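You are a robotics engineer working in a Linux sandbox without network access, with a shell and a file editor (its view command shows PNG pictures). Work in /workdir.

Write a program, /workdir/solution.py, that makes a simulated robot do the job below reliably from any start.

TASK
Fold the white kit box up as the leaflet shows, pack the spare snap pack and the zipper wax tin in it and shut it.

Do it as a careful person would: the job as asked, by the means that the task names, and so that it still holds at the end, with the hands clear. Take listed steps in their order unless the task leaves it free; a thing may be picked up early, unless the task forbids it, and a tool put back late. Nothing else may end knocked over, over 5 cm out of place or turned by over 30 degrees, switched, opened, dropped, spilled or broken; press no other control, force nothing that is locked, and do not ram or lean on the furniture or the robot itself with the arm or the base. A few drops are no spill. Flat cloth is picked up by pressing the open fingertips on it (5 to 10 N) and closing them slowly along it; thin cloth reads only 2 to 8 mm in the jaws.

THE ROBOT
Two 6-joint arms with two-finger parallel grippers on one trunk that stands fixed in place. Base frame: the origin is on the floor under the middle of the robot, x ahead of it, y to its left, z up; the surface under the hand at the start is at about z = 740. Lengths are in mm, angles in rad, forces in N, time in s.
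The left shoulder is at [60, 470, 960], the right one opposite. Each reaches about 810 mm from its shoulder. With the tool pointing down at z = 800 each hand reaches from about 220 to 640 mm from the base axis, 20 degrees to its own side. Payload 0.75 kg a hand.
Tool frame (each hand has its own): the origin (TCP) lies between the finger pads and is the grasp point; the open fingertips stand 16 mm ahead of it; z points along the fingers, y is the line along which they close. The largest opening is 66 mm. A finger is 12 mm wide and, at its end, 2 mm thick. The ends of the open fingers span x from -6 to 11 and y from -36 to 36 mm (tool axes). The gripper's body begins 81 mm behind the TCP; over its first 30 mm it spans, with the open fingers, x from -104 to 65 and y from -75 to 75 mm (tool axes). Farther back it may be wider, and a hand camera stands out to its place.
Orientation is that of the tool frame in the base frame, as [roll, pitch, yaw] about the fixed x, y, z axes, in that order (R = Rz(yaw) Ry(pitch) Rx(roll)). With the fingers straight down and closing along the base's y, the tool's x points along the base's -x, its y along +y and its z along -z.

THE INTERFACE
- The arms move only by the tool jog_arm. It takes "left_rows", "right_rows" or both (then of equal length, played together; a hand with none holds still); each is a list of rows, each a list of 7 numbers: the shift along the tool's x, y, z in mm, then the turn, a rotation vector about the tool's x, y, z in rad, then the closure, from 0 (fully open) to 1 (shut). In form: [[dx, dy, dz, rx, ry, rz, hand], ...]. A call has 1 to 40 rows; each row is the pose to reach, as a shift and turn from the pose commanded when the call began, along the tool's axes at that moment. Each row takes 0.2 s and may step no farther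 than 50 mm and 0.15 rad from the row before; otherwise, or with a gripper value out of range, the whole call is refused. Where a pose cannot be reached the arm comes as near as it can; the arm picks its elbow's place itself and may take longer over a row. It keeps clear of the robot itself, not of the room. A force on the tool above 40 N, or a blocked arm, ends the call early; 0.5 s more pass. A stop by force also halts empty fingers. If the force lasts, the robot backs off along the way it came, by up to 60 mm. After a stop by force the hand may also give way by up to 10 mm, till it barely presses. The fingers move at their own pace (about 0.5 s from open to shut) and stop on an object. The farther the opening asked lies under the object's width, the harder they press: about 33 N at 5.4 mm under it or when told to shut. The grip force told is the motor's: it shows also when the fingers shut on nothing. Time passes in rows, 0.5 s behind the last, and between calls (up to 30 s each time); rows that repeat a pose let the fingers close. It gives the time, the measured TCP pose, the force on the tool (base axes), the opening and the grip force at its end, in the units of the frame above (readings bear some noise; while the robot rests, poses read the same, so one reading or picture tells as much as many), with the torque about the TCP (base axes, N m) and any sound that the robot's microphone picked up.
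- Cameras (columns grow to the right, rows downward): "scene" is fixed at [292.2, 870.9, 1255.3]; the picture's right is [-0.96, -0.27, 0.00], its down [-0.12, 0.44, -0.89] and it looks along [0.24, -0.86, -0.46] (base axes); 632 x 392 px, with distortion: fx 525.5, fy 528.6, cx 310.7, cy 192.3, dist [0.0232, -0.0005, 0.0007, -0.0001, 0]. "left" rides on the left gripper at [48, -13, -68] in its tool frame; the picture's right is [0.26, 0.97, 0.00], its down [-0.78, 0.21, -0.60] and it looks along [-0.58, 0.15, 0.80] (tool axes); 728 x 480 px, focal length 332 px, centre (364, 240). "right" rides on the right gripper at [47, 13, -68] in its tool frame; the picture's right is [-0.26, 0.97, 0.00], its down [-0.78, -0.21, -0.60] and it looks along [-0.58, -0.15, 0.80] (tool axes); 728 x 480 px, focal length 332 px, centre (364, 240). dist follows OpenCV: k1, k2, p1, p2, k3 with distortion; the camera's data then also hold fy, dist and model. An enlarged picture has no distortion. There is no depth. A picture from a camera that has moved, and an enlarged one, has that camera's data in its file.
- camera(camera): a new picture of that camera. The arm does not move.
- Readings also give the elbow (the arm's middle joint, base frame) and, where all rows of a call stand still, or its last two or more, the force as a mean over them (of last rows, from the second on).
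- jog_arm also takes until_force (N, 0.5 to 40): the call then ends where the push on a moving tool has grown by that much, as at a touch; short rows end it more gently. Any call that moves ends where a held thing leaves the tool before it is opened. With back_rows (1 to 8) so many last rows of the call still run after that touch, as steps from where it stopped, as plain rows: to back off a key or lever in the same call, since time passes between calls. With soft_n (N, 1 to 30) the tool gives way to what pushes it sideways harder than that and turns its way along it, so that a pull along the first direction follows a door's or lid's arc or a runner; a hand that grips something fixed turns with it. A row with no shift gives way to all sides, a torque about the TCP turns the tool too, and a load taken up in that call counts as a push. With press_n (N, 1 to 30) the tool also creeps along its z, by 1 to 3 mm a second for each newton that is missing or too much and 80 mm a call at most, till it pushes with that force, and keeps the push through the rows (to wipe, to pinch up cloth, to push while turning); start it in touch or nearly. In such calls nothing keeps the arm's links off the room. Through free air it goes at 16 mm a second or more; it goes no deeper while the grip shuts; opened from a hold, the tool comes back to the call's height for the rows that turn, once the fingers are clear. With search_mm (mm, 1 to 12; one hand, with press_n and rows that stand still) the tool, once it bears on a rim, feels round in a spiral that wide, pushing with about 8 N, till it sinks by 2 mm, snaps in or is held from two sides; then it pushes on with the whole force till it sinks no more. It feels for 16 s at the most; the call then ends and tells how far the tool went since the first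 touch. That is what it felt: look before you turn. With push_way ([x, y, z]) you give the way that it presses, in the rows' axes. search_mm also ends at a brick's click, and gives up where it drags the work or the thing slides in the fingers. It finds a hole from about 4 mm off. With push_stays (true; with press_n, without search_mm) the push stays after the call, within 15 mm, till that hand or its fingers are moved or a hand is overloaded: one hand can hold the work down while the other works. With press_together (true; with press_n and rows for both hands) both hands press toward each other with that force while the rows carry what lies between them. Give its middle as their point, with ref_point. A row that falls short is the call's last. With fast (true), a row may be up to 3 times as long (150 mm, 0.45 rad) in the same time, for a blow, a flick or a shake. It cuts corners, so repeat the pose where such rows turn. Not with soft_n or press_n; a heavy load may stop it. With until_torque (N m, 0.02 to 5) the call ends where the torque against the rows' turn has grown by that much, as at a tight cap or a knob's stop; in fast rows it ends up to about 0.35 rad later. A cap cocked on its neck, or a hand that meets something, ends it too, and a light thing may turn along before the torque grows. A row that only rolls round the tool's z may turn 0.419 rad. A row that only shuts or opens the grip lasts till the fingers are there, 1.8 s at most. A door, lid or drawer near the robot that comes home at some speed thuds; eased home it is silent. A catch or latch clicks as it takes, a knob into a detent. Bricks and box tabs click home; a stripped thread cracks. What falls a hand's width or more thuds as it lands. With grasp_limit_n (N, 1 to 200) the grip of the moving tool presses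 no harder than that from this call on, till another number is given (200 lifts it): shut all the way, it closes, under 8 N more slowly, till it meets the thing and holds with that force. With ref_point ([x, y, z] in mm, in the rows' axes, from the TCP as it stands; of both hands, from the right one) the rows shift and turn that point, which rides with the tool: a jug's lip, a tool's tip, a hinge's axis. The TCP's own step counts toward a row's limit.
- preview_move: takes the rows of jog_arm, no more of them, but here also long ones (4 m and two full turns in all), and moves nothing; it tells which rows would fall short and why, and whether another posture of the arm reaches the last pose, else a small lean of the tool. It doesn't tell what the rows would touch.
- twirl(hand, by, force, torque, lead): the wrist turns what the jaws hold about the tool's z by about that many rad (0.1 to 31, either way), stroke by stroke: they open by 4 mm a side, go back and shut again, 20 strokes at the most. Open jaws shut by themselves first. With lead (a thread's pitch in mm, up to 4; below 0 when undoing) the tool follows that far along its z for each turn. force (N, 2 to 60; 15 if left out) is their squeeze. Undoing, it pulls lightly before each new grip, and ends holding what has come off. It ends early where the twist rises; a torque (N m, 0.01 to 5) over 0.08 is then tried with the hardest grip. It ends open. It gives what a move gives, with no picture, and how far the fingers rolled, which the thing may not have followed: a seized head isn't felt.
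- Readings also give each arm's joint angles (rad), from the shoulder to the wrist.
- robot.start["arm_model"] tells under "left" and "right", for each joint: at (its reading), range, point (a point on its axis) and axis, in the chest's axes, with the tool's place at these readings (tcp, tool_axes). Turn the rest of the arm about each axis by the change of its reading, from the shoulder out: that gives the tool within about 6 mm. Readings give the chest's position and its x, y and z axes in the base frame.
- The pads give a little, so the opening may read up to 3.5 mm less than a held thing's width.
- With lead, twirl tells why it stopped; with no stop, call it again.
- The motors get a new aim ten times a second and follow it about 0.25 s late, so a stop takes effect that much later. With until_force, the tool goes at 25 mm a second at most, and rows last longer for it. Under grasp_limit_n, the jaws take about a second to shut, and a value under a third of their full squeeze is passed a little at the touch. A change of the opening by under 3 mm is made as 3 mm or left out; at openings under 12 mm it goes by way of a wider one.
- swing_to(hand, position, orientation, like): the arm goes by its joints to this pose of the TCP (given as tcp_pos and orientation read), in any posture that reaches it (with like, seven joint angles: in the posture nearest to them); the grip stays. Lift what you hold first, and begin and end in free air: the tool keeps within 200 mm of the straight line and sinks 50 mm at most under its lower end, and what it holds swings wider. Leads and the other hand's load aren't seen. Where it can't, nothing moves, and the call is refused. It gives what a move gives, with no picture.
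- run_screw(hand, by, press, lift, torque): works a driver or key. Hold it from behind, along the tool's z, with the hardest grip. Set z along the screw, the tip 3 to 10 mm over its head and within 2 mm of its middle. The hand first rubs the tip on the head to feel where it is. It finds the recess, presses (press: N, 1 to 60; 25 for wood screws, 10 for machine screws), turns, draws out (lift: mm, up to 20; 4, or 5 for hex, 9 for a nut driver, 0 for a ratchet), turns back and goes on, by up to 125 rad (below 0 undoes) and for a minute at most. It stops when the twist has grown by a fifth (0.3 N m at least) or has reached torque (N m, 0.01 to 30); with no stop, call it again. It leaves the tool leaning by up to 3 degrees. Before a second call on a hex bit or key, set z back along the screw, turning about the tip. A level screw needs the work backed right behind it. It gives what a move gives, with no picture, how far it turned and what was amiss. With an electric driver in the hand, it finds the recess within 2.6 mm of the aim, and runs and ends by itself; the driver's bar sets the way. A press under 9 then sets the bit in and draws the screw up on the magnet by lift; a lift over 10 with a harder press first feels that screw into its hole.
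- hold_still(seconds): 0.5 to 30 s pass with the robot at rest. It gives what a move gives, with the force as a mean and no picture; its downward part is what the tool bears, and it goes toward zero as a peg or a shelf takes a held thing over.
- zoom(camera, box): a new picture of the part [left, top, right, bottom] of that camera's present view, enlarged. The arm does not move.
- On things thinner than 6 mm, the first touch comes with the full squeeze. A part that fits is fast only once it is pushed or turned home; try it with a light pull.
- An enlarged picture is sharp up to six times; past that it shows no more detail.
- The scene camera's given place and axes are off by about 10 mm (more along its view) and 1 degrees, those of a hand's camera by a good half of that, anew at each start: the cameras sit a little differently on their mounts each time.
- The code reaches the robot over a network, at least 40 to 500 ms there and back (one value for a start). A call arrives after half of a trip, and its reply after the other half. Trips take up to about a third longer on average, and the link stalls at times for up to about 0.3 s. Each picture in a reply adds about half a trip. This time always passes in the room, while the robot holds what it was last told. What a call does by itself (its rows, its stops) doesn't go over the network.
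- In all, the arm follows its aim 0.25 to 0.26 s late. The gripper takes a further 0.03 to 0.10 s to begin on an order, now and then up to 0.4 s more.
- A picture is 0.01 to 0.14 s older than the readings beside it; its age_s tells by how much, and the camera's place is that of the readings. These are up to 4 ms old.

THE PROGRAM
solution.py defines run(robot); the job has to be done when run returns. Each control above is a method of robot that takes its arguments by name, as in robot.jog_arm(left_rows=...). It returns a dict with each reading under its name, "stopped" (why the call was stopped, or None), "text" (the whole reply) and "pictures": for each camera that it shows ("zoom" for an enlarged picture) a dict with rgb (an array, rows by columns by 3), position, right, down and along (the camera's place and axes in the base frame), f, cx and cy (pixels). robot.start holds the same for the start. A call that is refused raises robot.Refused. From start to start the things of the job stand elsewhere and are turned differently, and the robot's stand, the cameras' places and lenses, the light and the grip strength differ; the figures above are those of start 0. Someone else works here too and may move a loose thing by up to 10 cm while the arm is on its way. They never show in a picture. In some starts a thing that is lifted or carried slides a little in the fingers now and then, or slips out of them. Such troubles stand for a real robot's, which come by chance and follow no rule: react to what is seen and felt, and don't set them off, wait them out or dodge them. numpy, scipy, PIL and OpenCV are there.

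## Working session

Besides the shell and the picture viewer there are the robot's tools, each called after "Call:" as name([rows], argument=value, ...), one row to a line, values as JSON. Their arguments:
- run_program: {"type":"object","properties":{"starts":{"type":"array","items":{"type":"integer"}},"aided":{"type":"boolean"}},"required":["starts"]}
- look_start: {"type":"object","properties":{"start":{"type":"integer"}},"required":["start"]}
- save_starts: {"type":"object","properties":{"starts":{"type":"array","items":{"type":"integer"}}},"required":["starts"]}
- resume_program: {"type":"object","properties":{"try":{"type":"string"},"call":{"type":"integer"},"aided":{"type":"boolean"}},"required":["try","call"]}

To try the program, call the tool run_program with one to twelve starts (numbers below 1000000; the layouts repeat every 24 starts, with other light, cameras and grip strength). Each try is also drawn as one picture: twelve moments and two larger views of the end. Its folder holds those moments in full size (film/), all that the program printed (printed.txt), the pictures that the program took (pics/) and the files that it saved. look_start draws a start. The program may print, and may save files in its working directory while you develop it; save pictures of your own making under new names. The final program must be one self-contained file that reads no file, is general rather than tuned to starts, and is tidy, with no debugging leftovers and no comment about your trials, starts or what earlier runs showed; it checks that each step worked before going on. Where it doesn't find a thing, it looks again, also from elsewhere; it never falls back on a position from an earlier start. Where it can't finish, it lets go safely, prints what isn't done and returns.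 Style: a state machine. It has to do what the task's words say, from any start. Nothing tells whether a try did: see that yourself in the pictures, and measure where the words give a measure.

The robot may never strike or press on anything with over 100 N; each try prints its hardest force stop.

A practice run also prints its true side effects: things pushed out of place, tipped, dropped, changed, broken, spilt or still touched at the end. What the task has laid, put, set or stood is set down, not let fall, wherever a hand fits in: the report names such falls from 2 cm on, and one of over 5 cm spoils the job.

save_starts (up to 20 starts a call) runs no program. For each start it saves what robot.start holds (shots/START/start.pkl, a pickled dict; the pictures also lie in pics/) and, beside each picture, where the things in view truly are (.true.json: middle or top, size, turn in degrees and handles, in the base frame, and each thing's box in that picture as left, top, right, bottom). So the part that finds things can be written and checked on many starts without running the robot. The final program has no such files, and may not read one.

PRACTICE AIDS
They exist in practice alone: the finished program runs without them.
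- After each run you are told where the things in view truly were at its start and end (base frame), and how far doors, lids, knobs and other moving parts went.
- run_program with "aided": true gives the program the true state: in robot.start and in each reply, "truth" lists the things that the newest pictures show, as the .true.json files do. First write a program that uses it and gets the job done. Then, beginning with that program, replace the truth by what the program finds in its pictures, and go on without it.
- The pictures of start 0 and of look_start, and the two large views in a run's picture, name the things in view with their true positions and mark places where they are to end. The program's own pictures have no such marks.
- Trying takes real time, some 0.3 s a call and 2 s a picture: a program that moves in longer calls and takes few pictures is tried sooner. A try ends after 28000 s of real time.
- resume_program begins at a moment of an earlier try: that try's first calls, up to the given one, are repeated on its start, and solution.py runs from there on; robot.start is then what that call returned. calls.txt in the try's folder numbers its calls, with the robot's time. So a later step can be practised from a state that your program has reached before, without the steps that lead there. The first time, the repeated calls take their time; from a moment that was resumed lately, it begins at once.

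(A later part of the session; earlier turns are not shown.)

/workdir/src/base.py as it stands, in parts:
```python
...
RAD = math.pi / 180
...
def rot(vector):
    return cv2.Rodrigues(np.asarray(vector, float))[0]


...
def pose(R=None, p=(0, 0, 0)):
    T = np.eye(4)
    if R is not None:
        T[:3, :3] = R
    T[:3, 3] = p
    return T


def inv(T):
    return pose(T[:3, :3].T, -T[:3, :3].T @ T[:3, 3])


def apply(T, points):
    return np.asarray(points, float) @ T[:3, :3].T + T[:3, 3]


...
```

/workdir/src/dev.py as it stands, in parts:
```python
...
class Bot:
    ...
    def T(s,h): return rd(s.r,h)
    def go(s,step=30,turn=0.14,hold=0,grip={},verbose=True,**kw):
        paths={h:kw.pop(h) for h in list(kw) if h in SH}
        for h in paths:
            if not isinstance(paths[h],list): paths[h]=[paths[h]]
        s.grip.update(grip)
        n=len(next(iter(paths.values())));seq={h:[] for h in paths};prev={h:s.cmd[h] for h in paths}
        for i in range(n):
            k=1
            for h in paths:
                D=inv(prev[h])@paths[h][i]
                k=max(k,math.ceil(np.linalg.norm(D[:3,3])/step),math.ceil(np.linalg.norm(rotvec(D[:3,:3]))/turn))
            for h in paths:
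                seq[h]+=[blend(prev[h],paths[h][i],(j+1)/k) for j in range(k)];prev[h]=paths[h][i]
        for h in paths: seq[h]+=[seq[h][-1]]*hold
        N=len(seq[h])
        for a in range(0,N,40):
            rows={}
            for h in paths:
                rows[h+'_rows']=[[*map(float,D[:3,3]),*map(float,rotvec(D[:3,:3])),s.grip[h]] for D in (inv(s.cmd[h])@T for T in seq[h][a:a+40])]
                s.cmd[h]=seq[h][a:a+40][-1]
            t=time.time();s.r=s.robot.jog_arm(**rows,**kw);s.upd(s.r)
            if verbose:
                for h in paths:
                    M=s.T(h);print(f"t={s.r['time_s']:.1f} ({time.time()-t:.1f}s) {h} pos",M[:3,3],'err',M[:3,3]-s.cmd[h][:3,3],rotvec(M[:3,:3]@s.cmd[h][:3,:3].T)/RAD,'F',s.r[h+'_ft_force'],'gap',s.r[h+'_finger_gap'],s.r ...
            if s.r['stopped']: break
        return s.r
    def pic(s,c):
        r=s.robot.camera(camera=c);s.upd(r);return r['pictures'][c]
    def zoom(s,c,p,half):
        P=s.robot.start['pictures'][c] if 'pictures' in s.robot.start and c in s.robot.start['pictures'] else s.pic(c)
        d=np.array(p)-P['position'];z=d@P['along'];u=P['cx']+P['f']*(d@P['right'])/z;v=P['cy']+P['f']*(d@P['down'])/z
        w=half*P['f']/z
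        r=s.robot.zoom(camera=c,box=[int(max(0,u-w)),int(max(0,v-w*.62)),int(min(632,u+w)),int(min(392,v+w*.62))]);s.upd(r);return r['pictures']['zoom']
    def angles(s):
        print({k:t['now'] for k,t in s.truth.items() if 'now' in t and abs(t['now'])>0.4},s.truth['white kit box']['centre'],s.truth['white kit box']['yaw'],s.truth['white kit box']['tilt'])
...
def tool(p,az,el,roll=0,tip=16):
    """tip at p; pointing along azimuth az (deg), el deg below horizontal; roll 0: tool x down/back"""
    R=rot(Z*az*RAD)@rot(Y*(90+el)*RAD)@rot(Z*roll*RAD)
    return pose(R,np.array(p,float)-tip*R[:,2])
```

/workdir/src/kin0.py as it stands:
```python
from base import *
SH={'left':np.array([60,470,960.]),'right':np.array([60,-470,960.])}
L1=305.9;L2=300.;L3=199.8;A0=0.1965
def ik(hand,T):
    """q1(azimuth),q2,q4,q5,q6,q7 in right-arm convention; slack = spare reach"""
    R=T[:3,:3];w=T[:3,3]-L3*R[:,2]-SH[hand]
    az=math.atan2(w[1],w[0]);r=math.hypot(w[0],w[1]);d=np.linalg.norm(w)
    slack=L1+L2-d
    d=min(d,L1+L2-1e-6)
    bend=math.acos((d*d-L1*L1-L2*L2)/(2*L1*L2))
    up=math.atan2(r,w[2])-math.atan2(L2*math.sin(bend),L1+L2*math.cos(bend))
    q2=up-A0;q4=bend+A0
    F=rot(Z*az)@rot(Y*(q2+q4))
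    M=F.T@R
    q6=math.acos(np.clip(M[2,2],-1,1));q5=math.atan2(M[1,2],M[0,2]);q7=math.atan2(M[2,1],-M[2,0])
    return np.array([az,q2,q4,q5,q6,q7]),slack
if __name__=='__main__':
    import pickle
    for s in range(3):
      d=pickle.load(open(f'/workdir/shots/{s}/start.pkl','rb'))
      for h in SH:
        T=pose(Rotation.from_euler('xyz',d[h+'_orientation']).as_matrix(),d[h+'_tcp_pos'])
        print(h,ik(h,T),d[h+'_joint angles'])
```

Call:
run_program(starts=[3], aided=true)

```text
start 3: the program ran to its end; ended at 22 s after 19 calls; force stops 0; side effects: none; picture: runs/005_start3/film.png
truly, at the start (base frame, mm): white kit box middle [427.0, 3.0, 741.0], turned -2.0 degrees; spare snap pack middle [462.0, -292.0, 749.0], turned 83.0 degrees; white kit box inside top [427.0, 5.0, 743.0], turned -2.0 degrees; zipper wax tin middle [380.0, -239.0, 749.0], turned -59.0 degrees; white kit box inner wall middle [422.0, -153.0, 741.0], turned to -0.0 degrees (shut 90.0, open 0.0); white kit box wall top middle [423.0, -122.0, 741.0], turned to -0.0 degrees (shut 90.0, open 0.0); white kit box left side middle [313.0, 7.0, 741.0], turned to 0.0 degrees (shut 90.0, open 0.0); white kit box front wall middle [424.0, -91.0, 741.0], turned to -0.0 degrees (shut 90.0, open 0.0); white kit box left back ear middle [316.0, 99.0, 741.0], turned to 0.0 degrees (shut 90.0, open 0.0); white kit box left front ear middle [310.0, -86.0, 741.0], turned to -0.0 degrees (shut 90.0, open 0.0); white kit box right front ear middle [538.0, -93.0, 741.0], turned to -0.0 degrees (shut 90.0, open 0.0); white kit box back wall middle [430.0, 97.0, 741.0], turned to -0.0 degrees (shut 90.0, open 0.0); white kit box left lid wing middle [331.0, 192.0,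 741.0], turned to 0.0 degrees (shut 90.0, open 0.0); white kit box lid middle [433.0, 186.0, 741.0], turned to 0.0 degrees (shut 90.0, open 0.0); white kit box right side middle [541.0, -1.0, 741.0], turned to 0.0 degrees (shut 90.0, open 0.0); white kit box right back ear middle [544.0, 92.0, 741.0], turned to 0.0 degrees (shut 90.0, open 0.0)
truly, at the end (base frame, mm): white kit box middle [427.0, 3.0, 741.0], turned -2.0 degrees; spare snap pack middle [462.0, -292.0, 749.0], turned 83.0 degrees; white kit box inside top [427.0, 5.0, 743.0], turned -2.0 degrees; zipper wax tin middle [380.0, -239.0, 749.0], turned -59.0 degrees; white kit box lid flap middle [436.0, 270.0, 741.0], turned to 0.0 degrees (shut 90.0, open 0.0); white kit box lid middle [433.0, 186.0, 741.0], turned to 0.0 degrees (shut 90.0, open 0.0); white kit box left lid wing middle [331.0, 192.0, 741.0], turned to 0.0 degrees (shut 90.0, open 0.0); white kit box inner wall middle [422.0, -153.0, 741.0], turned to -0.0 degrees (shut 90.0, open 0.0); white kit box wall top middle [423.0, -122.0, 741.0], turned to -0.0 degrees (shut 90.0, open 0.0); white kit box front wall middle [424.0, -91.0, 741.0], turned to -0.0 degrees (shut 90.0, open 0.0); white kit box right lid wing middle [536.0, 186.0, 741.0], turned to 0.0 degrees (shut 90.0, open 0.0); white kit box left front ear middle [310.0, -86.0, 741.0], turned to -0.0 degrees (shut 90.0, open 0.0); white kit box back wall middle [430.0, 97.0, 741.0], turned to -0.0 degrees (shut 90.0, open 0.0); white kit box left back ear middle [316.0, 99.0, 741.0], turned to 0.0 degrees (shut 90.0, open 0.0); white kit box right front ear middle [538.0, -93.0, 741.0], turned to -0.0 degrees (shut 90.0, open 0.0); white kit box right back ear middle [544.0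, 92.0, 741.0], turned to 0.0 degrees (shut 90.0, open 0.0)
truly, parts that move: white kit box inner wall turns from 90 (shut) to 0 (open) degrees: -0 at the start, -0 to -0 on the way, -0 at the end; white kit box wall top turns from 90 (shut) to 0 (open) degrees: -0 at the start, -0 to -0 on the way, -0 at the end; white kit box left side turns from 90 (shut) to 0 (open) degrees: 0 at the start, 0 to 0 on the way, 0 at the end; white kit box front wall turns from 90 (shut) to 0 (open) degrees: -0 at the start, -0 to -0 on the way, -0 at the end; white kit box left back ear turns from 90 (shut) to 0 (open) degrees: 0 at the start, 0 to 0 on the way, 0 at the end; white kit box left front ear turns from 90 (shut) to 0 (open) degrees: -0 at the start, -0 to -0 on the way, -0 at the end; white kit box right front ear turns from 90 (shut) to 0 (open) degrees: -0 at the start, -0 to -0 on the way, -0 at the end; white kit box back wall turns from 90 (shut) to 0 (open) degrees: -0 at the start, -0 to -0 on the way, -0 at the end
t=2.5 (1.7s) left pos [ 333.5  126.1 1007. ] err [ 1.7 -1.8 -8.8] [0.7 0.9 0.3] F [7.1, -9.3, 2.2] gap 66.0 
t=2.5 (1.7s) right pos [ 331.6 -199.9 1016.5] err [-0.4 -1.9  0.7] [-0.2 -0.4 -0.4] F [-6.2, -6.5, -4.5] gap 66.0 
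t=5.1 (1.3s) left pos [381.7  94.9 971.3] err [-1.8 -0.9  6.3] [-0.8 -0.2 -0.1] F [-11.3, 12.5, -3.8] gap 66.0 
t=5.1 (1.3s) right pos [ 402.8 -195.9  965.9] err [-1.1  0.2  0.9] [-0.1 -0.3  0.2] F [-9.8, -7.6, -2.9] gap 66.0 
t=8.1 (1.5s) left pos [382.3  94.8 970.9] err [-1.2 -1.   5.9] [-0.7  0.   0.1] F [-5.7, 6.0, -1.8] gap 0.0 
t=8.1 (1.5s) right pos [ 403.9 -196.1  965.9] err [0.  0.  0.9] [ 0.  -0.3  0.2] F [-1.2, -0.8, 0.0] gap 0.0 
t=12.3 (2.3s) left pos [398.9 297.9 909. ] err [-1.1 -2.1 -7. ] [-0.3  1.5 -0.2] F [5.4, -3.4, -1.2] gap 65.8 
t=17.2 (2.7s) left pos [399.1 298.7 909.1] err [-0.9 -1.3 -6.9] [-0.2  1.3  0.2] F [6.3, -2.7, -0.5] gap 65.8 
t=20.2 (1.5s) left pos [398.8 298.9 909.2] err [-1.2 -1.1 -6.8] [-0.3  1.2  0.2] F [4.9, -2.2, -1.6] gap 0.0 
time_s: 20.2
left_tcp_pos: [398.8, 298.9, 909.2]
left_orientation: [-3.119, 0.0, 1.836]
left_ft_force: [4.9, -2.2, -1.6]
left_mean force: [5.67, -2.71, -0.82]
left_torque: [0.11, 0.11, -0.02]
left_finger_gap: 0.0
left_finger_force: 23.1
left_joint angles: [0.461, 0.188, 0.0, 1.847, 0.016, 1.124, -0.853]
left_elbow: [162.9, 419.0, 1243.0]
right_tcp_pos: [404.5, -196.2, 965.2]
right_orientation: [-3.138, -0.344, -2.356]
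right_ft_force: [-1.3, -0.6, 0.1]
right_mean force: [-1.66, -1.05, 0.16]
right_torque: [-0.04, 0.03, -0.02]
right_finger_gap: 0.0
right_finger_force: 23.2
right_joint angles: [0.688, 0.557, 0.0, 1.115, -0.038, 1.813, -0.101]
right_elbow: [221.0, -337.0, 1182.9]
left joints allow a turn about the tool's z of: [2.094, -3.84]
chest position: [0.2, -0.1, 959.9]
chest axes: [[1.0, 0.0, 0.0], [0.0, 1.0, 0.0], [0.0, 0.0, 1.0]]
```

```bash
cd /workdir; cat > mont.py <<'E'
import sys,glob
from PIL import Image,ImageDraw
# mont.py cols scale files...
cols=int(sys.argv[1]);sc=float(sys.argv[2]);f=[p for a in sys.argv[3:] for p in sorted(glob.glob(a))]
I=[Image.open(p).convert('RGB') for p in f];w=int(max(i.width for i in I)*sc);h=int(max(i.height for i in I)*sc)
W=Image.new('RGB',(w*cols,h*((len(I)+cols-1)//cols)))
for k,i in enumerate(I):
    i=i.resize((int(i.width*sc),int(i.height*sc)),Image.LANCZOS);ImageDraw.Draw(i).text((2,2),f[k].split('/')[-1],fill=(0,255,0));W.paste(i,((k%cols)*w,(k//cols)*h))
W.save('/workdir/pics/m.png');print(W.size,len(I))
E
ls runs/005_start3/pics/*.png; python3 mont.py 2 0.9 'runs/005_start3/pics/00[1-9]_[lr]*.png'; cp pics/m.png pics/m1.png;  python3 mont.py 3 0.9 'runs/005_start3/pics/*zoom.png'
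```

```text
runs/005_start3/pics/000_left.png
runs/005_start3/pics/000_right.png
runs/005_start3/pics/000_scene.png
runs/005_start3/pics/002_left.png
runs/005_start3/pics/003_right.png
runs/005_start3/pics/006_left.png
runs/005_start3/pics/007_right.png
runs/005_start3/pics/009_left.png
runs/005_start3/pics/010_right.png
runs/005_start3/pics/013_zoom.png
runs/005_start3/pics/014_zoom.png
runs/005_start3/pics/016_zoom.png
runs/005_start3/pics/018_zoom.png
runs/005_start3/pics/020_zoom.png
runs/005_start3/pics/021_zoom.png
runs/005_start3/pics/022_zoom.png
(1310, 1296) 5
(1704, 1050) 7
```

View /workdir/pics/m1.png

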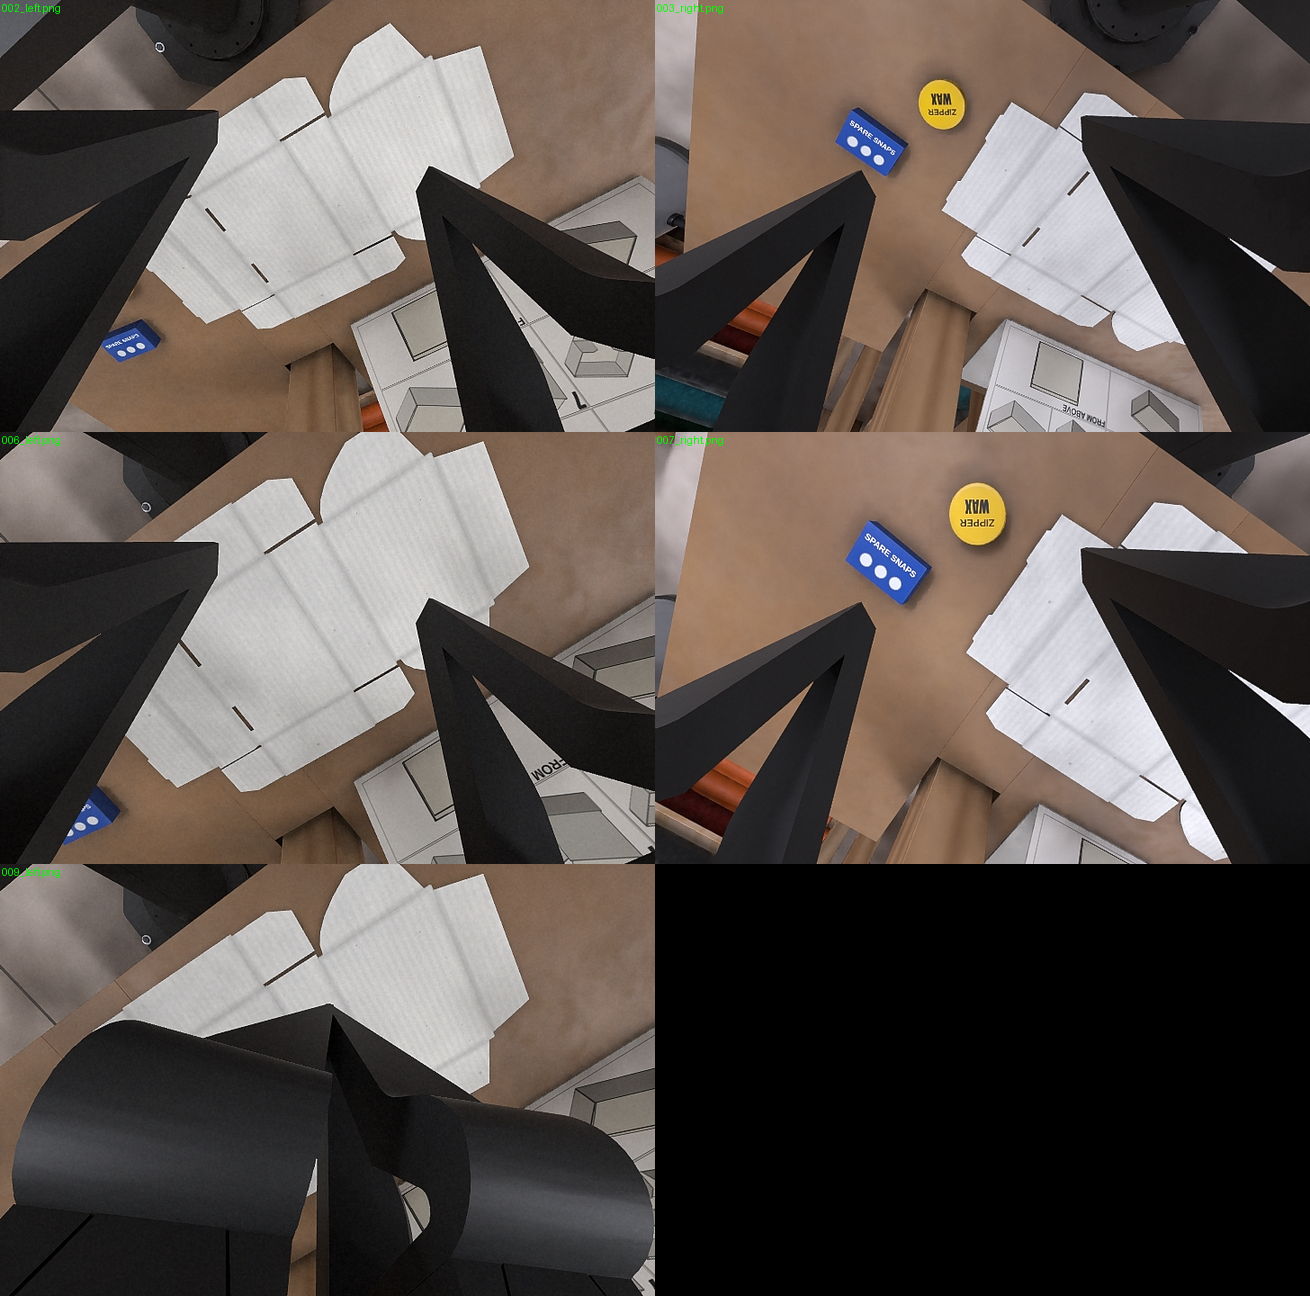

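View /workdir/pics/m.png

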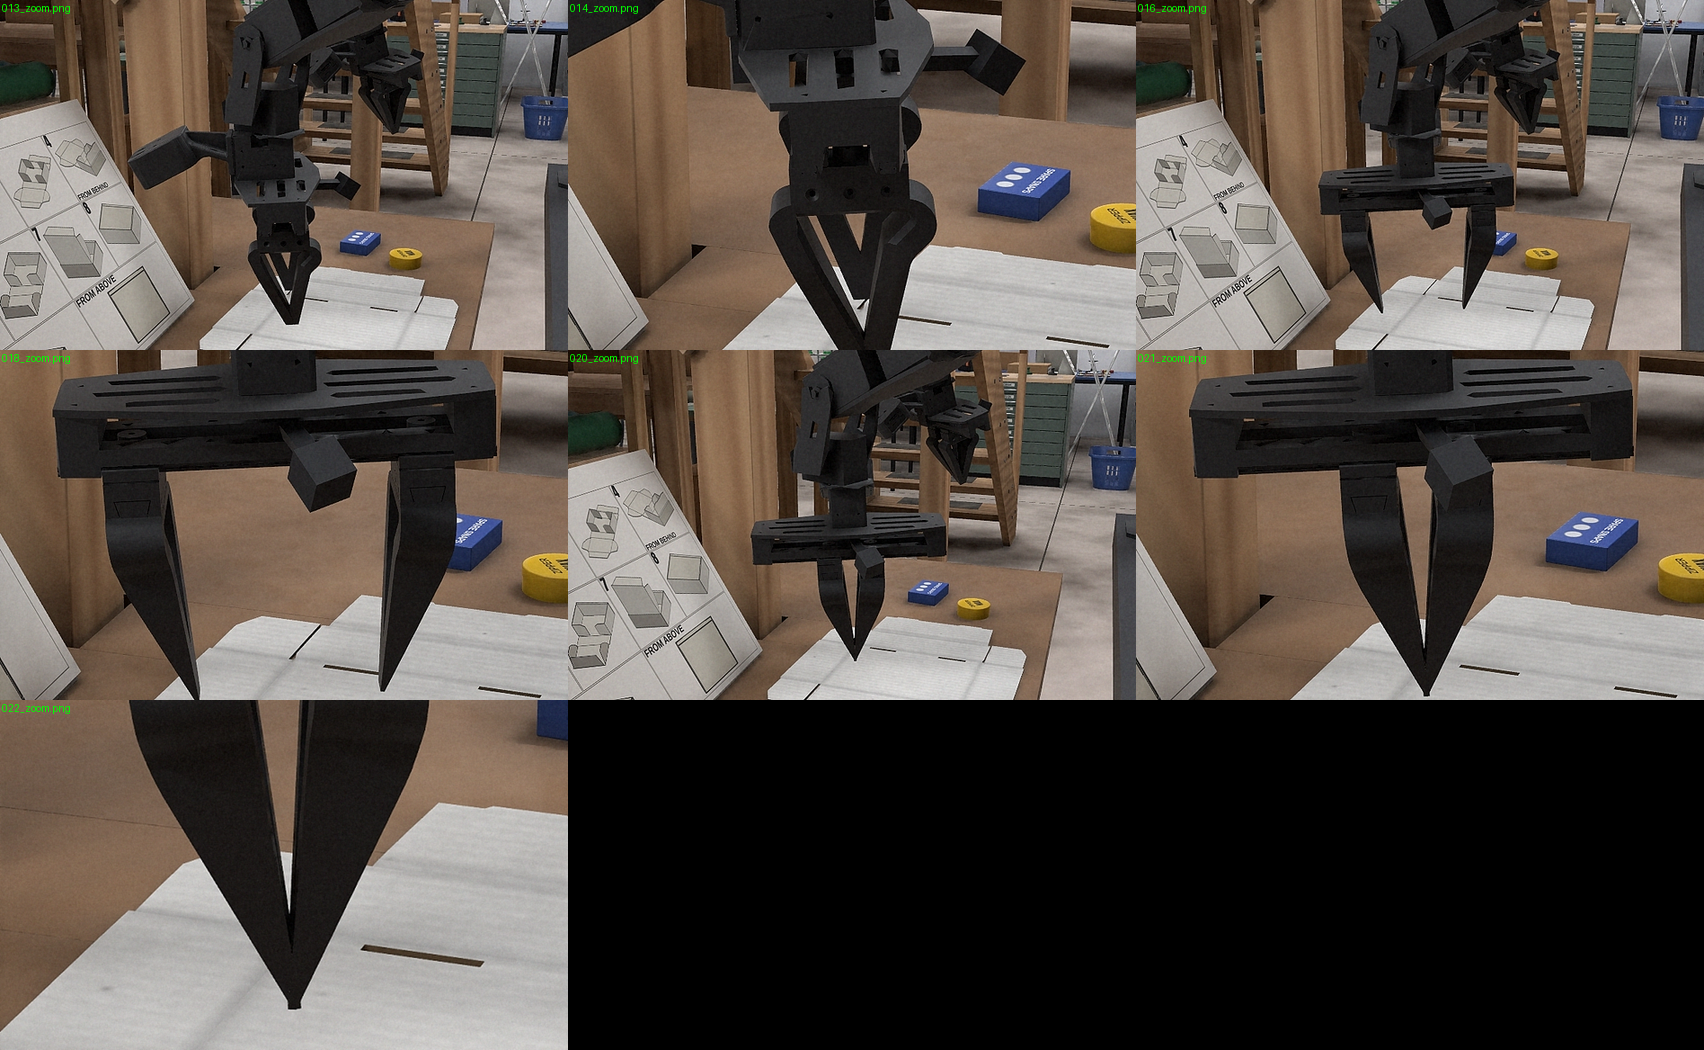

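```bash
cd /workdir; cat >> src/dev.py <<'E'
import json
from PIL import Image
def loadpic(path):
    d=json.load(open(path.replace('.png','.json')));d={k:(np.array(v) if isinstance(v,list) else v) for k,v in d.items()}
    d['rgb']=np.array(Image.open(path).convert('RGB'));return d
def camT(P):
    R=np.column_stack([P['right'],P['down'],P['along']]);U,_,V=np.linalg.svd(R);return pose(U@V,P['position'])
def proj(P,T,pts):
    q=apply(T,pts);return np.stack([P['cx']+P['f']*q[...,0]/q[...,2],P['cy']+P.get('fy',P['f'])*q[...,1]/q[...,2]],-1)
E
cat > geo1.py <<'E'
import sys; sys.path.insert(0,'src')
from dev import *
B=pose(rot(Z*-2*RAD),[427,3,742.8])
out=[]
for f in ['002_left','003_right']:
    P=loadpic(f'runs/005_start3/pics/{f}.png');T=inv(camT(P))@B
    u,v=np.meshgrid(np.arange(-200,200,.5),np.arange(350,-250,-.5))
    m=proj(P,T,np.stack([u,v,0*u],-1)).astype(np.float32)
    im=cv2.remap(P['rgb'],m[...,0],m[...,1],cv2.INTER_CUBIC)
    for x in (-86.5,86.5,-141.7,141.7): cv2.line(im,(int((x+200)*2),0),(int((x+200)*2),1200),(255,0,0))
    for y in (-66.5,66.5,121.5,244.7,-121.7): cv2.line(im,(0,int((350-y)*2)),(800,int((350-y)*2)),(255,0,0))
    out.append(im)
Image.fromarray(np.hstack(out)).save('pics/m.png')
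E
python3 geo1.py
```

```text
(no output)
```

View /workdir/pics/m.png

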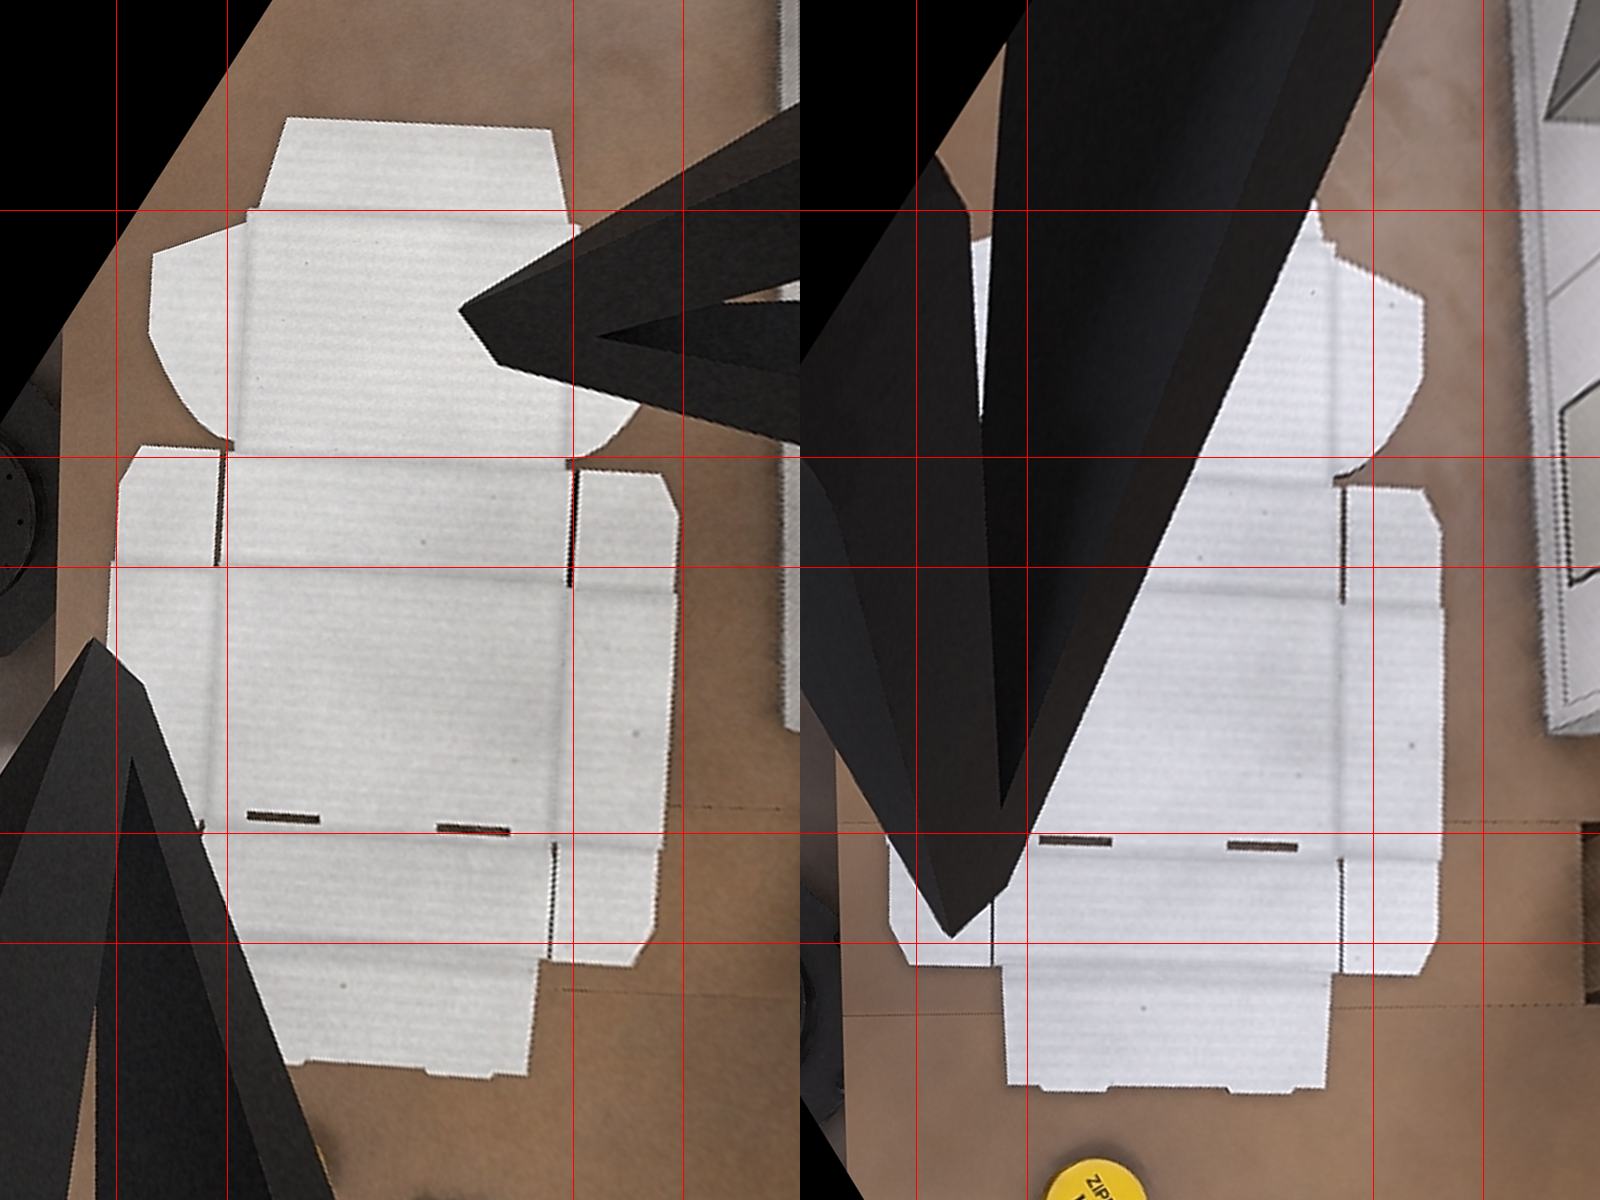

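```bash
cd /workdir; cat >> src/dev.py <<'E'
def jerr(b,h):
    a,_=ik(h,b.cmd[h]);m,_=ik(h,b.T(h));return (m-a)*1000
E
cat > solution.py <<'E'
import sys; sys.path.insert(0,'/workdir/src')
from dev import *
def run(robot):
    b=Bot(robot)
    def G(p,q,**k):
        b.go(left=tool(p,-50,65),right=tool(q,45,60),verbose=False,**k)
        print('%.1f'%b.r['time_s'],*[f"{h[0]} {b.T(h)[:3,3]-b.cmd[h][:3,3]} j{jerr(b,h).round()} F{np.array(b.r[h+'_ft_force']).round()}" for h in SH],b.r['stopped'] or '')
    p=np.array([430,170,800.]);q=np.array([420,-110,800.])
    G(p,q,grip=dict(left=1,right=1))
    for i in range(3): G(p,q,hold=4)
    for d in [Z*4]*4+[-Z*4]*4+[X*5]*3+[-X*5]*3:
        p=p+d;q=q+d;G(p,q)
    print('down')
    for z in [760,750,745,740,735,730,725,720,730,740,745,750,760]:
        p[2]=q[2]=z;G(p,q)
E
```

```text
(no output)
```

Call:
run_program(starts=[3])

```text
start 3: the program ran to its end; ended at 36 s after 31 calls; force stops 0; side effects: none; picture: runs/006_start3/film.png
truly, at the start (base frame, mm): white kit box middle [427.0, 3.0, 741.0], turned -2.0 degrees; spare snap pack middle [462.0, -292.0, 749.0], turned 83.0 degrees; white kit box inside top [427.0, 5.0, 743.0], turned -2.0 degrees; zipper wax tin middle [380.0, -239.0, 749.0], turned -59.0 degrees; white kit box inner wall middle [422.0, -153.0, 741.0], turned to -0.0 degrees (shut 90.0, open 0.0); white kit box wall top middle [423.0, -122.0, 741.0], turned to -0.0 degrees (shut 90.0, open 0.0); white kit box left side middle [313.0, 7.0, 741.0], turned to 0.0 degrees (shut 90.0, open 0.0); white kit box front wall middle [424.0, -91.0, 741.0], turned to -0.0 degrees (shut 90.0, open 0.0); white kit box left back ear middle [316.0, 99.0, 741.0], turned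 to 0.0 degrees (shut 90.0, open 0.0); white kit box left front ear middle [310.0, -86.0, 741.0], turned to -0.0 degrees (shut 90.0, open 0.0); white kit box right front ear middle [538.0, -93.0, 741.0], turned to -0.0 degrees (shut 90.0, open 0.0); white kit box back wall middle [430.0, 97.0, 741.0], turned to -0.0 degrees (shut 90.0, open 0.0); white kit box left lid wing middle [331.0, 192.0, 741.0], turned to 0.0 degrees (shut 90.0, open 0.0); white kit box lid middle [433.0, 186.0, 741.0], turned to 0.0 degrees (shut 90.0, open 0.0); white kit box right side middle [541.0, -1.0, 741.0], turned to 0.0 degrees (shut 90.0, open 0.0); white kit box right back ear middle [544.0, 92.0, 741.0], turned to 0.0 degrees (shut 90.0, open 0.0)
truly, at the end (base frame, mm): white kit box middle [432.0, 2.0, 742.0], turned -2.0 degrees; spare snap pack middle [462.0, -292.0, 749.0], turned 83.0 degrees; white kit box inside top [432.0, 4.0, 743.0], turned -2.0 degrees; zipper wax tin middle [380.0, -239.0, 749.0], turned -59.0 degrees; white kit box lid middle [439.0, 185.0, 741.0], turned to 0.0 degrees (shut 90.0, open 0.0); white kit box front wall middle [428.0, -92.0, 741.0], turned to -0.0 degrees (shut 90.0, open 0.0); white kit box wall top middle [427.0, -123.0, 742.0], turned to 0.2 degrees (shut 90.0, open 0.0); white kit box inner wall middle [425.0, -153.0, 742.0], turned to -0.0 degrees (shut 90.0, open 0.0); white kit box back wall middle [436.0, 97.0, 742.0], turned to -0.0 degrees (shut 90.0, open 0.0); white kit box lid flap middle [443.0, 270.0, 742.0], turned to 0.0 degrees (shut 90.0, open 0.0); white kit box left lid wing middle [337.0, 193.0, 742.0], turned to 0.1 degrees (shut 90.0, open 0.0); white kit box left front ear middle [314.0, -85.0, 742.0],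 turned to 0.0 degrees (shut 90.0, open 0.0); white kit box right lid wing middle [542.0, 184.0, 742.0], turned to 0.1 degrees (shut 90.0, open 0.0); white kit box right front ear middle [542.0, -95.0, 742.0], turned to 0.0 degrees (shut 90.0, open 0.0); white kit box left back ear middle [322.0, 100.0, 742.0], turned to 0.0 degrees (shut 90.0, open 0.0); white kit box right back ear middle [550.0, 90.0, 742.0], turned to 0.0 degrees (shut 90.0, open 0.0)
truly, parts that move: white kit box inner wall turns from 90 (shut) to 0 (open) degrees: -0 at the start, -0 to -0 on the way, -0 at the end; white kit box wall top turns from 90 (shut) to 0 (open) degrees: -0 at the start, -0 to 0.2 on the way, 0.2 at the end; white kit box left side turns from 90 (shut) to 0 (open) degrees: 0 at the start, 0 to 0 on the way, 0 at the end; white kit box front wall turns from 90 (shut) to 0 (open) degrees: -0 at the start, -0 to -0 on the way, -0 at the end; white kit box left back ear turns from 90 (shut) to 0 (open) degrees: 0 at the start, 0 to 0 on the way, 0 at the end; white kit box left front ear turns from 90 (shut) to 0 (open) degrees: -0 at the start, -0 to -0 on the way, 0 at the end; white kit box right front ear turns from 90 (shut) to 0 (open) degrees: -0 at the start, -0 to -0 on the way, 0 at the end; white kit box back wall turns from 90 (shut) to 0 (open) degrees: -0 at the start, -0 to -0 on the way, -0 at the end
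 l [-2.3 -1.4  5.5] j[ -2. -17.   9. -22.   1.  17.] F[-6.  4.  2.] r [-1.7 -0.2  2.9] j[  4. -11.   8. -18.  -1.  17.] F[-7. -6.  2.] 
19.4 l [-1.9 -2.6  5. ] j[ -3. -13.   5. -23.   1.  15.] F[-6.  3.  2.] r [-1.6 -0.1  2.9] j[  4. -11.   9. -17.  -4.  15.] F[-6. -5.  1.] 
20.4 l [ 1.8 -3.   4.5] j[  2.  -4.  -9. -26.   8.  24.] F[ 3. -2.  2.] r [2.6 0.6 3. ] j[ -1.  -3.  -6. -14.   4.  11.] F[2. 0. 1.] 
21.4 l [ 0.5 -2.  -0.5] j[  2.   6.  -9. -24.   8.  19.] F[ 4. -2. -1.] r [ 2.3 -0.6 -0.8] j[-3.  5. -9. -8.  9.  3.] F[3. 3. 0.] 
22.4 l [-0.6 -1.1 -5. ] j[  2.  15.  -8. -25.   6.  21.] F[ 6. -4. -2.] r [ 1.9 -1.6 -4.8] j[ -4.  14.  -9. -12.   8.   8.] F[ 4.  4. -1.] 
down
23.6 l [ 2.2 -3.9  9.6] j[ -0. -19.  -4. -24.   7.  21.] F[ 2. -1.  3.] r [4.9 1.6 8.1] j[ -4. -12. -11. -16.  13.  11.] F[ 1. -0.  3.] 
24.6 l [ 1.3 -3.7  9.2] j[ -0. -19.  -3. -27.  12.  22.] F[0. 0. 3.] r [4.4 1.2 7.8] j[ -3. -13.  -9. -23.  14.  19.] F[ 1. -0.  3.] 
25.6 l [ 0.7 -2.9  7.2] j[  0. -15.  -1. -30.   9.  26.] F[-1.  1.  3.] r [3.9 0.9 6.1] j[ -3. -10.  -7. -28.   9.  24.] F[ 0. -1.  3.] 
26.6 l [ 0.7 -3.   7.1] j[  1. -15.   1. -46.   6.  43.] F[-2.  2.  5.] r [3.4 0.8 6.5] j[ -3. -12.  -5. -17.  10.  11.] F[-1. -2.  3.] 
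27.6 l [ 1.8 -4.  11.8] j[ -0. -26.   2. -36.   8.  30.] F[-4.  5. 11.] r [3.9 1.5 9.8] j[ -2. -20.  -3. -26.  10.  19.] F[-3. -6. 10.] 
28.6 l [ 3.2 -4.  16.5] j[  3. -38.   4. -40.  12.  38.] F[-9.  9. 19.] r [ 5.2  1.6 14.3] j[ -4. -30.  -0. -17.  10.  11.] F[-8. -8. 17.] 
29.7 l [ 5.3 -4.2 21.1] j[  5. -48.   5. -43.  12.  41.] F[-13.  14.  26.] r [ 7.1  2.  19.3] j[ -6. -41.   1. -25.  11.  18.] F[ -9. -12.  21.] 
30.6 l [ 7.  -4.3 26.1] j[  7. -60.   9. -41.  12.  41.] F[-15.  17.  32.] r [ 8.9  2.2 24. ] j[-10. -52.   4.  10.   9. -22.] F[-13. -16.  27.] 
32.3 l [ 6.4 -3.  16.9] j[  7. -36.   3. -49.   2.  51.] F[ 5. -3. -5.] r [ 7.4  0.7 15. ] j[ -8. -30.  -3. -27.  11.  17.] F[ 5.  4. -4.] 
33.3 l [ 5.2 -2.4 16.1] j[  7. -36.   3. -38.   6.  37.] F[ 4. -3. -6.] r [ 7.5  0.2 13.2] j[ -9. -26.  -2. -35.   4.  28.] F[ 4.  5. -5.] 
34.3 l [ 4.6 -1.8 15.3] j[  7. -35.   5. -37.   3.  34.] F[ 4. -3. -6.] r [ 7.7  0.6 12.9] j[ -9. -24.  -5. -23.   4.  14.] F[ 4.  4. -5.] 
35.3 l [ 4.2 -1.6 14.1] j[  7. -32.   5. -39.   3.  39.] F[ 4. -2. -5.] r [ 7.6  0.1 14. ] j[ -9. -27.  -3. -28.   6.  19.] F[ 5.  5. -6.] 
36.3 l [ 4.7 -2.2 16.3] j[  7. -36.   4. -38.   3.  37.] F[ 6. -4. -5.] r [ 7.5  0.2 14.1] j[ -9. -27.  -4. -25.   7.  17.] F[ 6.  5. -4.]
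```

```bash
cd /workdir; cat $(ls -d runs/* | tail -1)/printed.txt | head -14
```

```text
3.0 l [-0.2 -4.1  9.3] j[ -5. -20.  -1.  -9.   4.  -1.] F[ 1. -1.  3.] r [-0.8 -4.   3.1] j[ -3. -15.  11. -11.   7.   9.] F[-5. -6.  2.] 
4.8 l [-0.1 -3.6  8.6] j[ -3. -19.   1. -19.   2.  12.] F[ 0. -0.  3.] r [-0.2 -3.4  3. ] j[ -3. -13.   9. -16.   5.  12.] F[-4. -4.  2.] 
6.5 l [-0.4 -3.3  8.1] j[ -3. -18.   2. -18.   1.  11.] F[-1. -0.  3.] r [ 0.1 -2.9  3.3] j[ -3. -13.   8. -16.   4.  13.] F[-3. -3.  2.] 
8.3 l [-0.3 -2.9  7.9] j[ -3. -18.   2. -13.   2.   5.] F[ 0. -0.  2.] r [ 0.4 -2.5  3.2] j[ -3. -11.   6. -12.   5.   9.] F[-2. -3.  2.] 
9.3 l [-0.9 -1.9  3. ] j[ -2.  -8.   5. -17.  -5.   9.] F[-1.  1. -0.] r [-0.1 -2.7 -1.2] j[ -2.  -1.   6. -20.  -1.  18.] F[-2. -2. -1.] 
10.3 l [-2.7 -1.  -1.7] j[ -3.   1.   6. -17.  -4.   9.] F[-0.  0. -2.] r [-0.9 -3.6 -5.6] j[ -2.   7.   7. -16.  -3.  14.] F[-3. -2. -1.] 
11.4 l [-4.2  0.1 -6.5] j[ -2.  10.   8. -22.  -4.  16.] F[ 0. -0. -2.] r [ -2.1  -4.6 -10.2] j[ -2.  16.   8. -17.  -4.  14.] F[-2. -1. -3.] 
12.4 l [ -5.8   1.3 -11. ] j[ -2.  19.   9. -20.  -3.  14.] F[-1.  1. -4.] r [ -3.1  -5.4 -14.8] j[ -2.  25.   9. -13.  -4.   9.] F[-2. -1. -4.] 
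13.4 l [-5.   0.4 -6.4] j[ -3.   9.   7. -15.   2.   6.] F[-1. -0. -1.] r [-2.5 -4.4 -9.8] j[ -1.  15.   6. -16.   4.  13.] F[-1.  0. -2.] 
14.5 l [-2.9 -1.  -1. ] j[ -3.  -0.   4. -17.   1.  11.] F[ 0. -0.  0.] r [-0.5 -2.8 -4.1] j[-2.  6.  4. -9.  1.  3.] F[ 1.  2. -1.] 
15.5 l [-1.8 -2.   3.9] j[ -1. -10.   3. -25.   5.  20.] F[-1.  0.  2.] r [ 0.4 -1.7  0.7] j[ -2.  -4.   3. -12.   3.   7.] F[ 1. -0.  1.] 
16.5 l [-0.4 -3.   6.9] j[ -1. -15.  -0. -25.   6.  20.] F[-1.  1.  3.] r [ 1.3 -0.7  4.7] j[ -1. -11.   1. -17.   5.  15.] F[-1. -2.  3.] 
17.4 l [-2.6 -1.1  4.5] j[ -2. -15.  11. -26.  -3.  20.] F[-7.  4.  2.] r [-1.2 -0.9  2.5] j[  2. -10.   9. -15.  -2.  12.] F[-5. -4.  1.] 
18.4 l [-2.3 -1.4  5.5] j[ -2. -17.   9. -22.   1.  17.] F[-6.  4.  2.] r [-1.7 -0.2  2.9] j[  4. -11.   8. -18.  -1.  17.] F[-7. -6.  2.] 
```

```bash
cd /workdir; python3 - <<'E'
s=open('src/dev.py').read()
s=s.replace("            if verbose:\n","            pickle.dump(dict(cmd=dict(s.cmd),r={k:v for k,v in s.r.items() if k!='pictures'},kw=kw),open('log.pkl','ab'))\n            if verbose:\n")
s+='''
def ftool(p,az,el,roll,fy):
    T=tool(p,az,el,roll);T[:3,3]-=fy*T[:3,1];return T
'''
open('src/dev.py','w').write(s)
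E
cat > solution.py <<'E'
import sys; sys.path.insert(0,'/workdir/src')
from dev import *
def run(robot):
    b=Bot(robot)
    b.go(right=tool([440,-30,800],70,50),left=ftool([265,10,820],0,60,90,-34),grip=dict(right=1),verbose=False)
    print(b.T('left')[:3,:3], b.r['left_joint angles'])
    b.go(right=tool([440,-30,728],70,50),left=ftool([265,10,760],0,60,90,-34))
    def L(x,z,pic=False,el=60):
        b.go(left=ftool([x,10,z],0,el,90,-34),verbose=False)
        print((x,z),apply(b.T('left'),[0,-34,16]),b.r['left_ft_force'],b.r['stopped'] or '',end=' ')
        if pic: b.zoom('scene',[310,10,760],80);b.pic('left');b.angles()
        else: print()
    L(265,745,1);L(265,735);L(265,730,1);L(275,730);L(285,730,1);L(292,730,1);L(298,732,1);L(300,745,1);L(302,760,1);L(310,775,1)
E
```

```text
(no output)
```

Call:
run_program(starts=[3], aided=true)

```text
start 3: the program ran to its end; ended at 21 s after 28 calls; force stops 0; side effects: wj kit box is still touched; picture: runs/007_start3/film.png
truly, at the start (base frame, mm): white kit box middle [427.0, 3.0, 741.0], turned -2.0 degrees; spare snap pack middle [462.0, -292.0, 749.0], turned 83.0 degrees; white kit box inside top [427.0, 5.0, 743.0], turned -2.0 degrees; zipper wax tin middle [380.0, -239.0, 749.0], turned -59.0 degrees; white kit box inner wall middle [422.0, -153.0, 741.0], turned to -0.0 degrees (shut 90.0, open 0.0); white kit box wall top middle [423.0, -122.0, 741.0], turned to -0.0 degrees (shut 90.0, open 0.0); white kit box left side middle [313.0, 7.0, 741.0], turned to 0.0 degrees (shut 90.0, open 0.0); white kit box front wall middle [424.0, -91.0, 741.0], turned to -0.0 degrees (shut 90.0, open 0.0); white kit box left back ear middle [316.0, 99.0, 741.0], turned to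 0.0 degrees (shut 90.0, open 0.0); white kit box left front ear middle [310.0, -86.0, 741.0], turned to -0.0 degrees (shut 90.0, open 0.0); white kit box right front ear middle [538.0, -93.0, 741.0], turned to -0.0 degrees (shut 90.0, open 0.0); white kit box back wall middle [430.0, 97.0, 741.0], turned to -0.0 degrees (shut 90.0, open 0.0); white kit box left lid wing middle [331.0, 192.0, 741.0], turned to 0.0 degrees (shut 90.0, open 0.0); white kit box lid middle [433.0, 186.0, 741.0], turned to 0.0 degrees (shut 90.0, open 0.0); white kit box right side middle [541.0, -1.0, 741.0], turned to 0.0 degrees (shut 90.0, open 0.0); white kit box right back ear middle [544.0, 92.0, 741.0], turned to 0.0 degrees (shut 90.0, open 0.0)
truly, at the end (base frame, mm): white kit box middle [435.0, 12.0, 741.0], turned -2.0 degrees; spare snap pack middle [462.0, -292.0, 749.0], turned 83.0 degrees; white kit box inside top [435.0, 14.0, 743.0], turned -2.0 degrees; zipper wax tin middle [380.0, -239.0, 749.0], turned -59.0 degrees; white kit box front wall middle [432.0, -82.0, 742.0], turned to 0.0 degrees (shut 90.0, open 0.0); white kit box left side middle [321.0, 15.0, 742.0], turned to 0.0 degrees (shut 90.0, open 0.0); white kit box wall top middle [431.0, -113.0, 742.0], turned to -0.0 degrees (shut 90.0, open 0.0); white kit box left back ear middle [324.0, 108.0, 742.0], turned to 0.0 degrees (shut 90.0, open 0.0); white kit box inner wall middle [430.0, -144.0, 742.0], turned to -0.0 degrees (shut 90.0, open 0.0); white kit box left front ear middle [318.0, -77.0, 742.0], turned to 0.0 degrees (shut 90.0, open 0.0); white kit box right side middle [549.0, 8.0, 742.0], turned to 0.0 degrees (shut 90.0, open 0.0); white kit box right front ear middle [546.0, -84.0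, 742.0], turned to 0.0 degrees (shut 90.0, open 0.0); white kit box back wall middle [438.0, 106.0, 741.0], turned to 0.0 degrees (shut 90.0, open 0.0); white kit box right back ear middle [552.0, 101.0, 742.0], turned to 0.0 degrees (shut 90.0, open 0.0); white kit box left lid wing middle [338.0, 201.0, 742.0], turned to 0.0 degrees (shut 90.0, open 0.0); white kit box lid middle [441.0, 195.0, 741.0], turned to -0.0 degrees (shut 90.0, open 0.0)
truly, parts that move: white kit box inner wall turns from 90 (shut) to 0 (open) degrees: -0 at the start, -0 to -0 on the way, -0 at the end; white kit box wall top turns from 90 (shut) to 0 (open) degrees: -0 at the start, -0 to -0 on the way, -0 at the end; white kit box left side turns from 90 (shut) to 0 (open) degrees: 0 at the start, 0 to 0 on the way, 0 at the end; white kit box front wall turns from 90 (shut) to 0 (open) degrees: -0 at the start, -0 to -0 on the way, 0 at the end; white kit box left back ear turns from 90 (shut) to 0 (open) degrees: 0 at the start, 0 to 0 on the way, 0 at the end; white kit box left front ear turns from 90 (shut) to 0 (open) degrees: -0 at the start, -0 to -0 on the way, 0 at the end; white kit box right front ear turns from 90 (shut) to 0 (open) degrees: -0 at the start, -0 to -0 on the way, 0 at the end; white kit box back wall turns from 90 (shut) to 0 (open) degrees: -0 at the start, -0 to -0 on the way, 0 at the end
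[[-0.   0.9  0.5]
 [ 1.   0.  -0. ]
 [-0.   0.5 -0.9]] [1.302, 0.579, 0.0, 1.496, -0.614, 1.002, 0.072]
t=4.5 (1.7s) right pos [441.9 -34.2 762.9] err [ 5.4  5.5 22.6] [ 1.5 -1.4  0.2] F [-8.8, -8.9, 18.9] gap 0.0 
t=4.5 (1.7s) left pos [287.2   7.  801.5] err [ 0.8 -3.  10.6] [-0.7 -0.4  0. ] F [-0.1, -0.5, 2.4] gap 66.0 
(265, 745) [266.4   6.6 760.6] [-1.5, -0.6, 2.4]  {} [434.0, 11.0, 741.0] -2.0 0
(265, 735) [266.2   6.6 759.9] [-0.6, -0.3, 2.4]  
(265, 730) [266.2   6.8 759.6] [0.7, 0.7, 2.2]  {} [434.0, 11.0, 741.0] -2.0 0
(275, 730) [275.1   9.8 757.6] [-2.1, 7.4, 2.0]  
(285, 730) [285.3  10.5 757.5] [-1.7, 7.4, 3.0]  {} [434.0, 11.0, 741.0] -2.0 0
(292, 730) [291.7   9.8 757.7] [-3.8, 8.5, 2.7]  {} [435.0, 12.0, 741.0] -2.0 0
(298, 732) [298.   10.  759.5] [-3.2, 7.3, 2.6]  {} [435.0, 12.0, 741.0] -2.0 0
(300, 745) [298.4  12.9 759.9] [-0.7, 4.9, -2.2]  {} [435.0, 12.0, 741.0] -2.0 0
(302, 760) [298.9  16.2 765.1] [-0.8, 0.9, -4.9]  {} [435.0, 12.0, 741.0] -2.0 0
(310, 775) [307.3  16.  780.5] [-1.2, 0.2, -4.5]  {} [435.0, 12.0, 741.0] -2.0 0
```

```bash
cd /workdir; R=$(ls -d runs/* | tail -1); python3 mont.py 4 0.7 "$R/pics/*zoom.png"
```

```text
(1768, 544) 8
```

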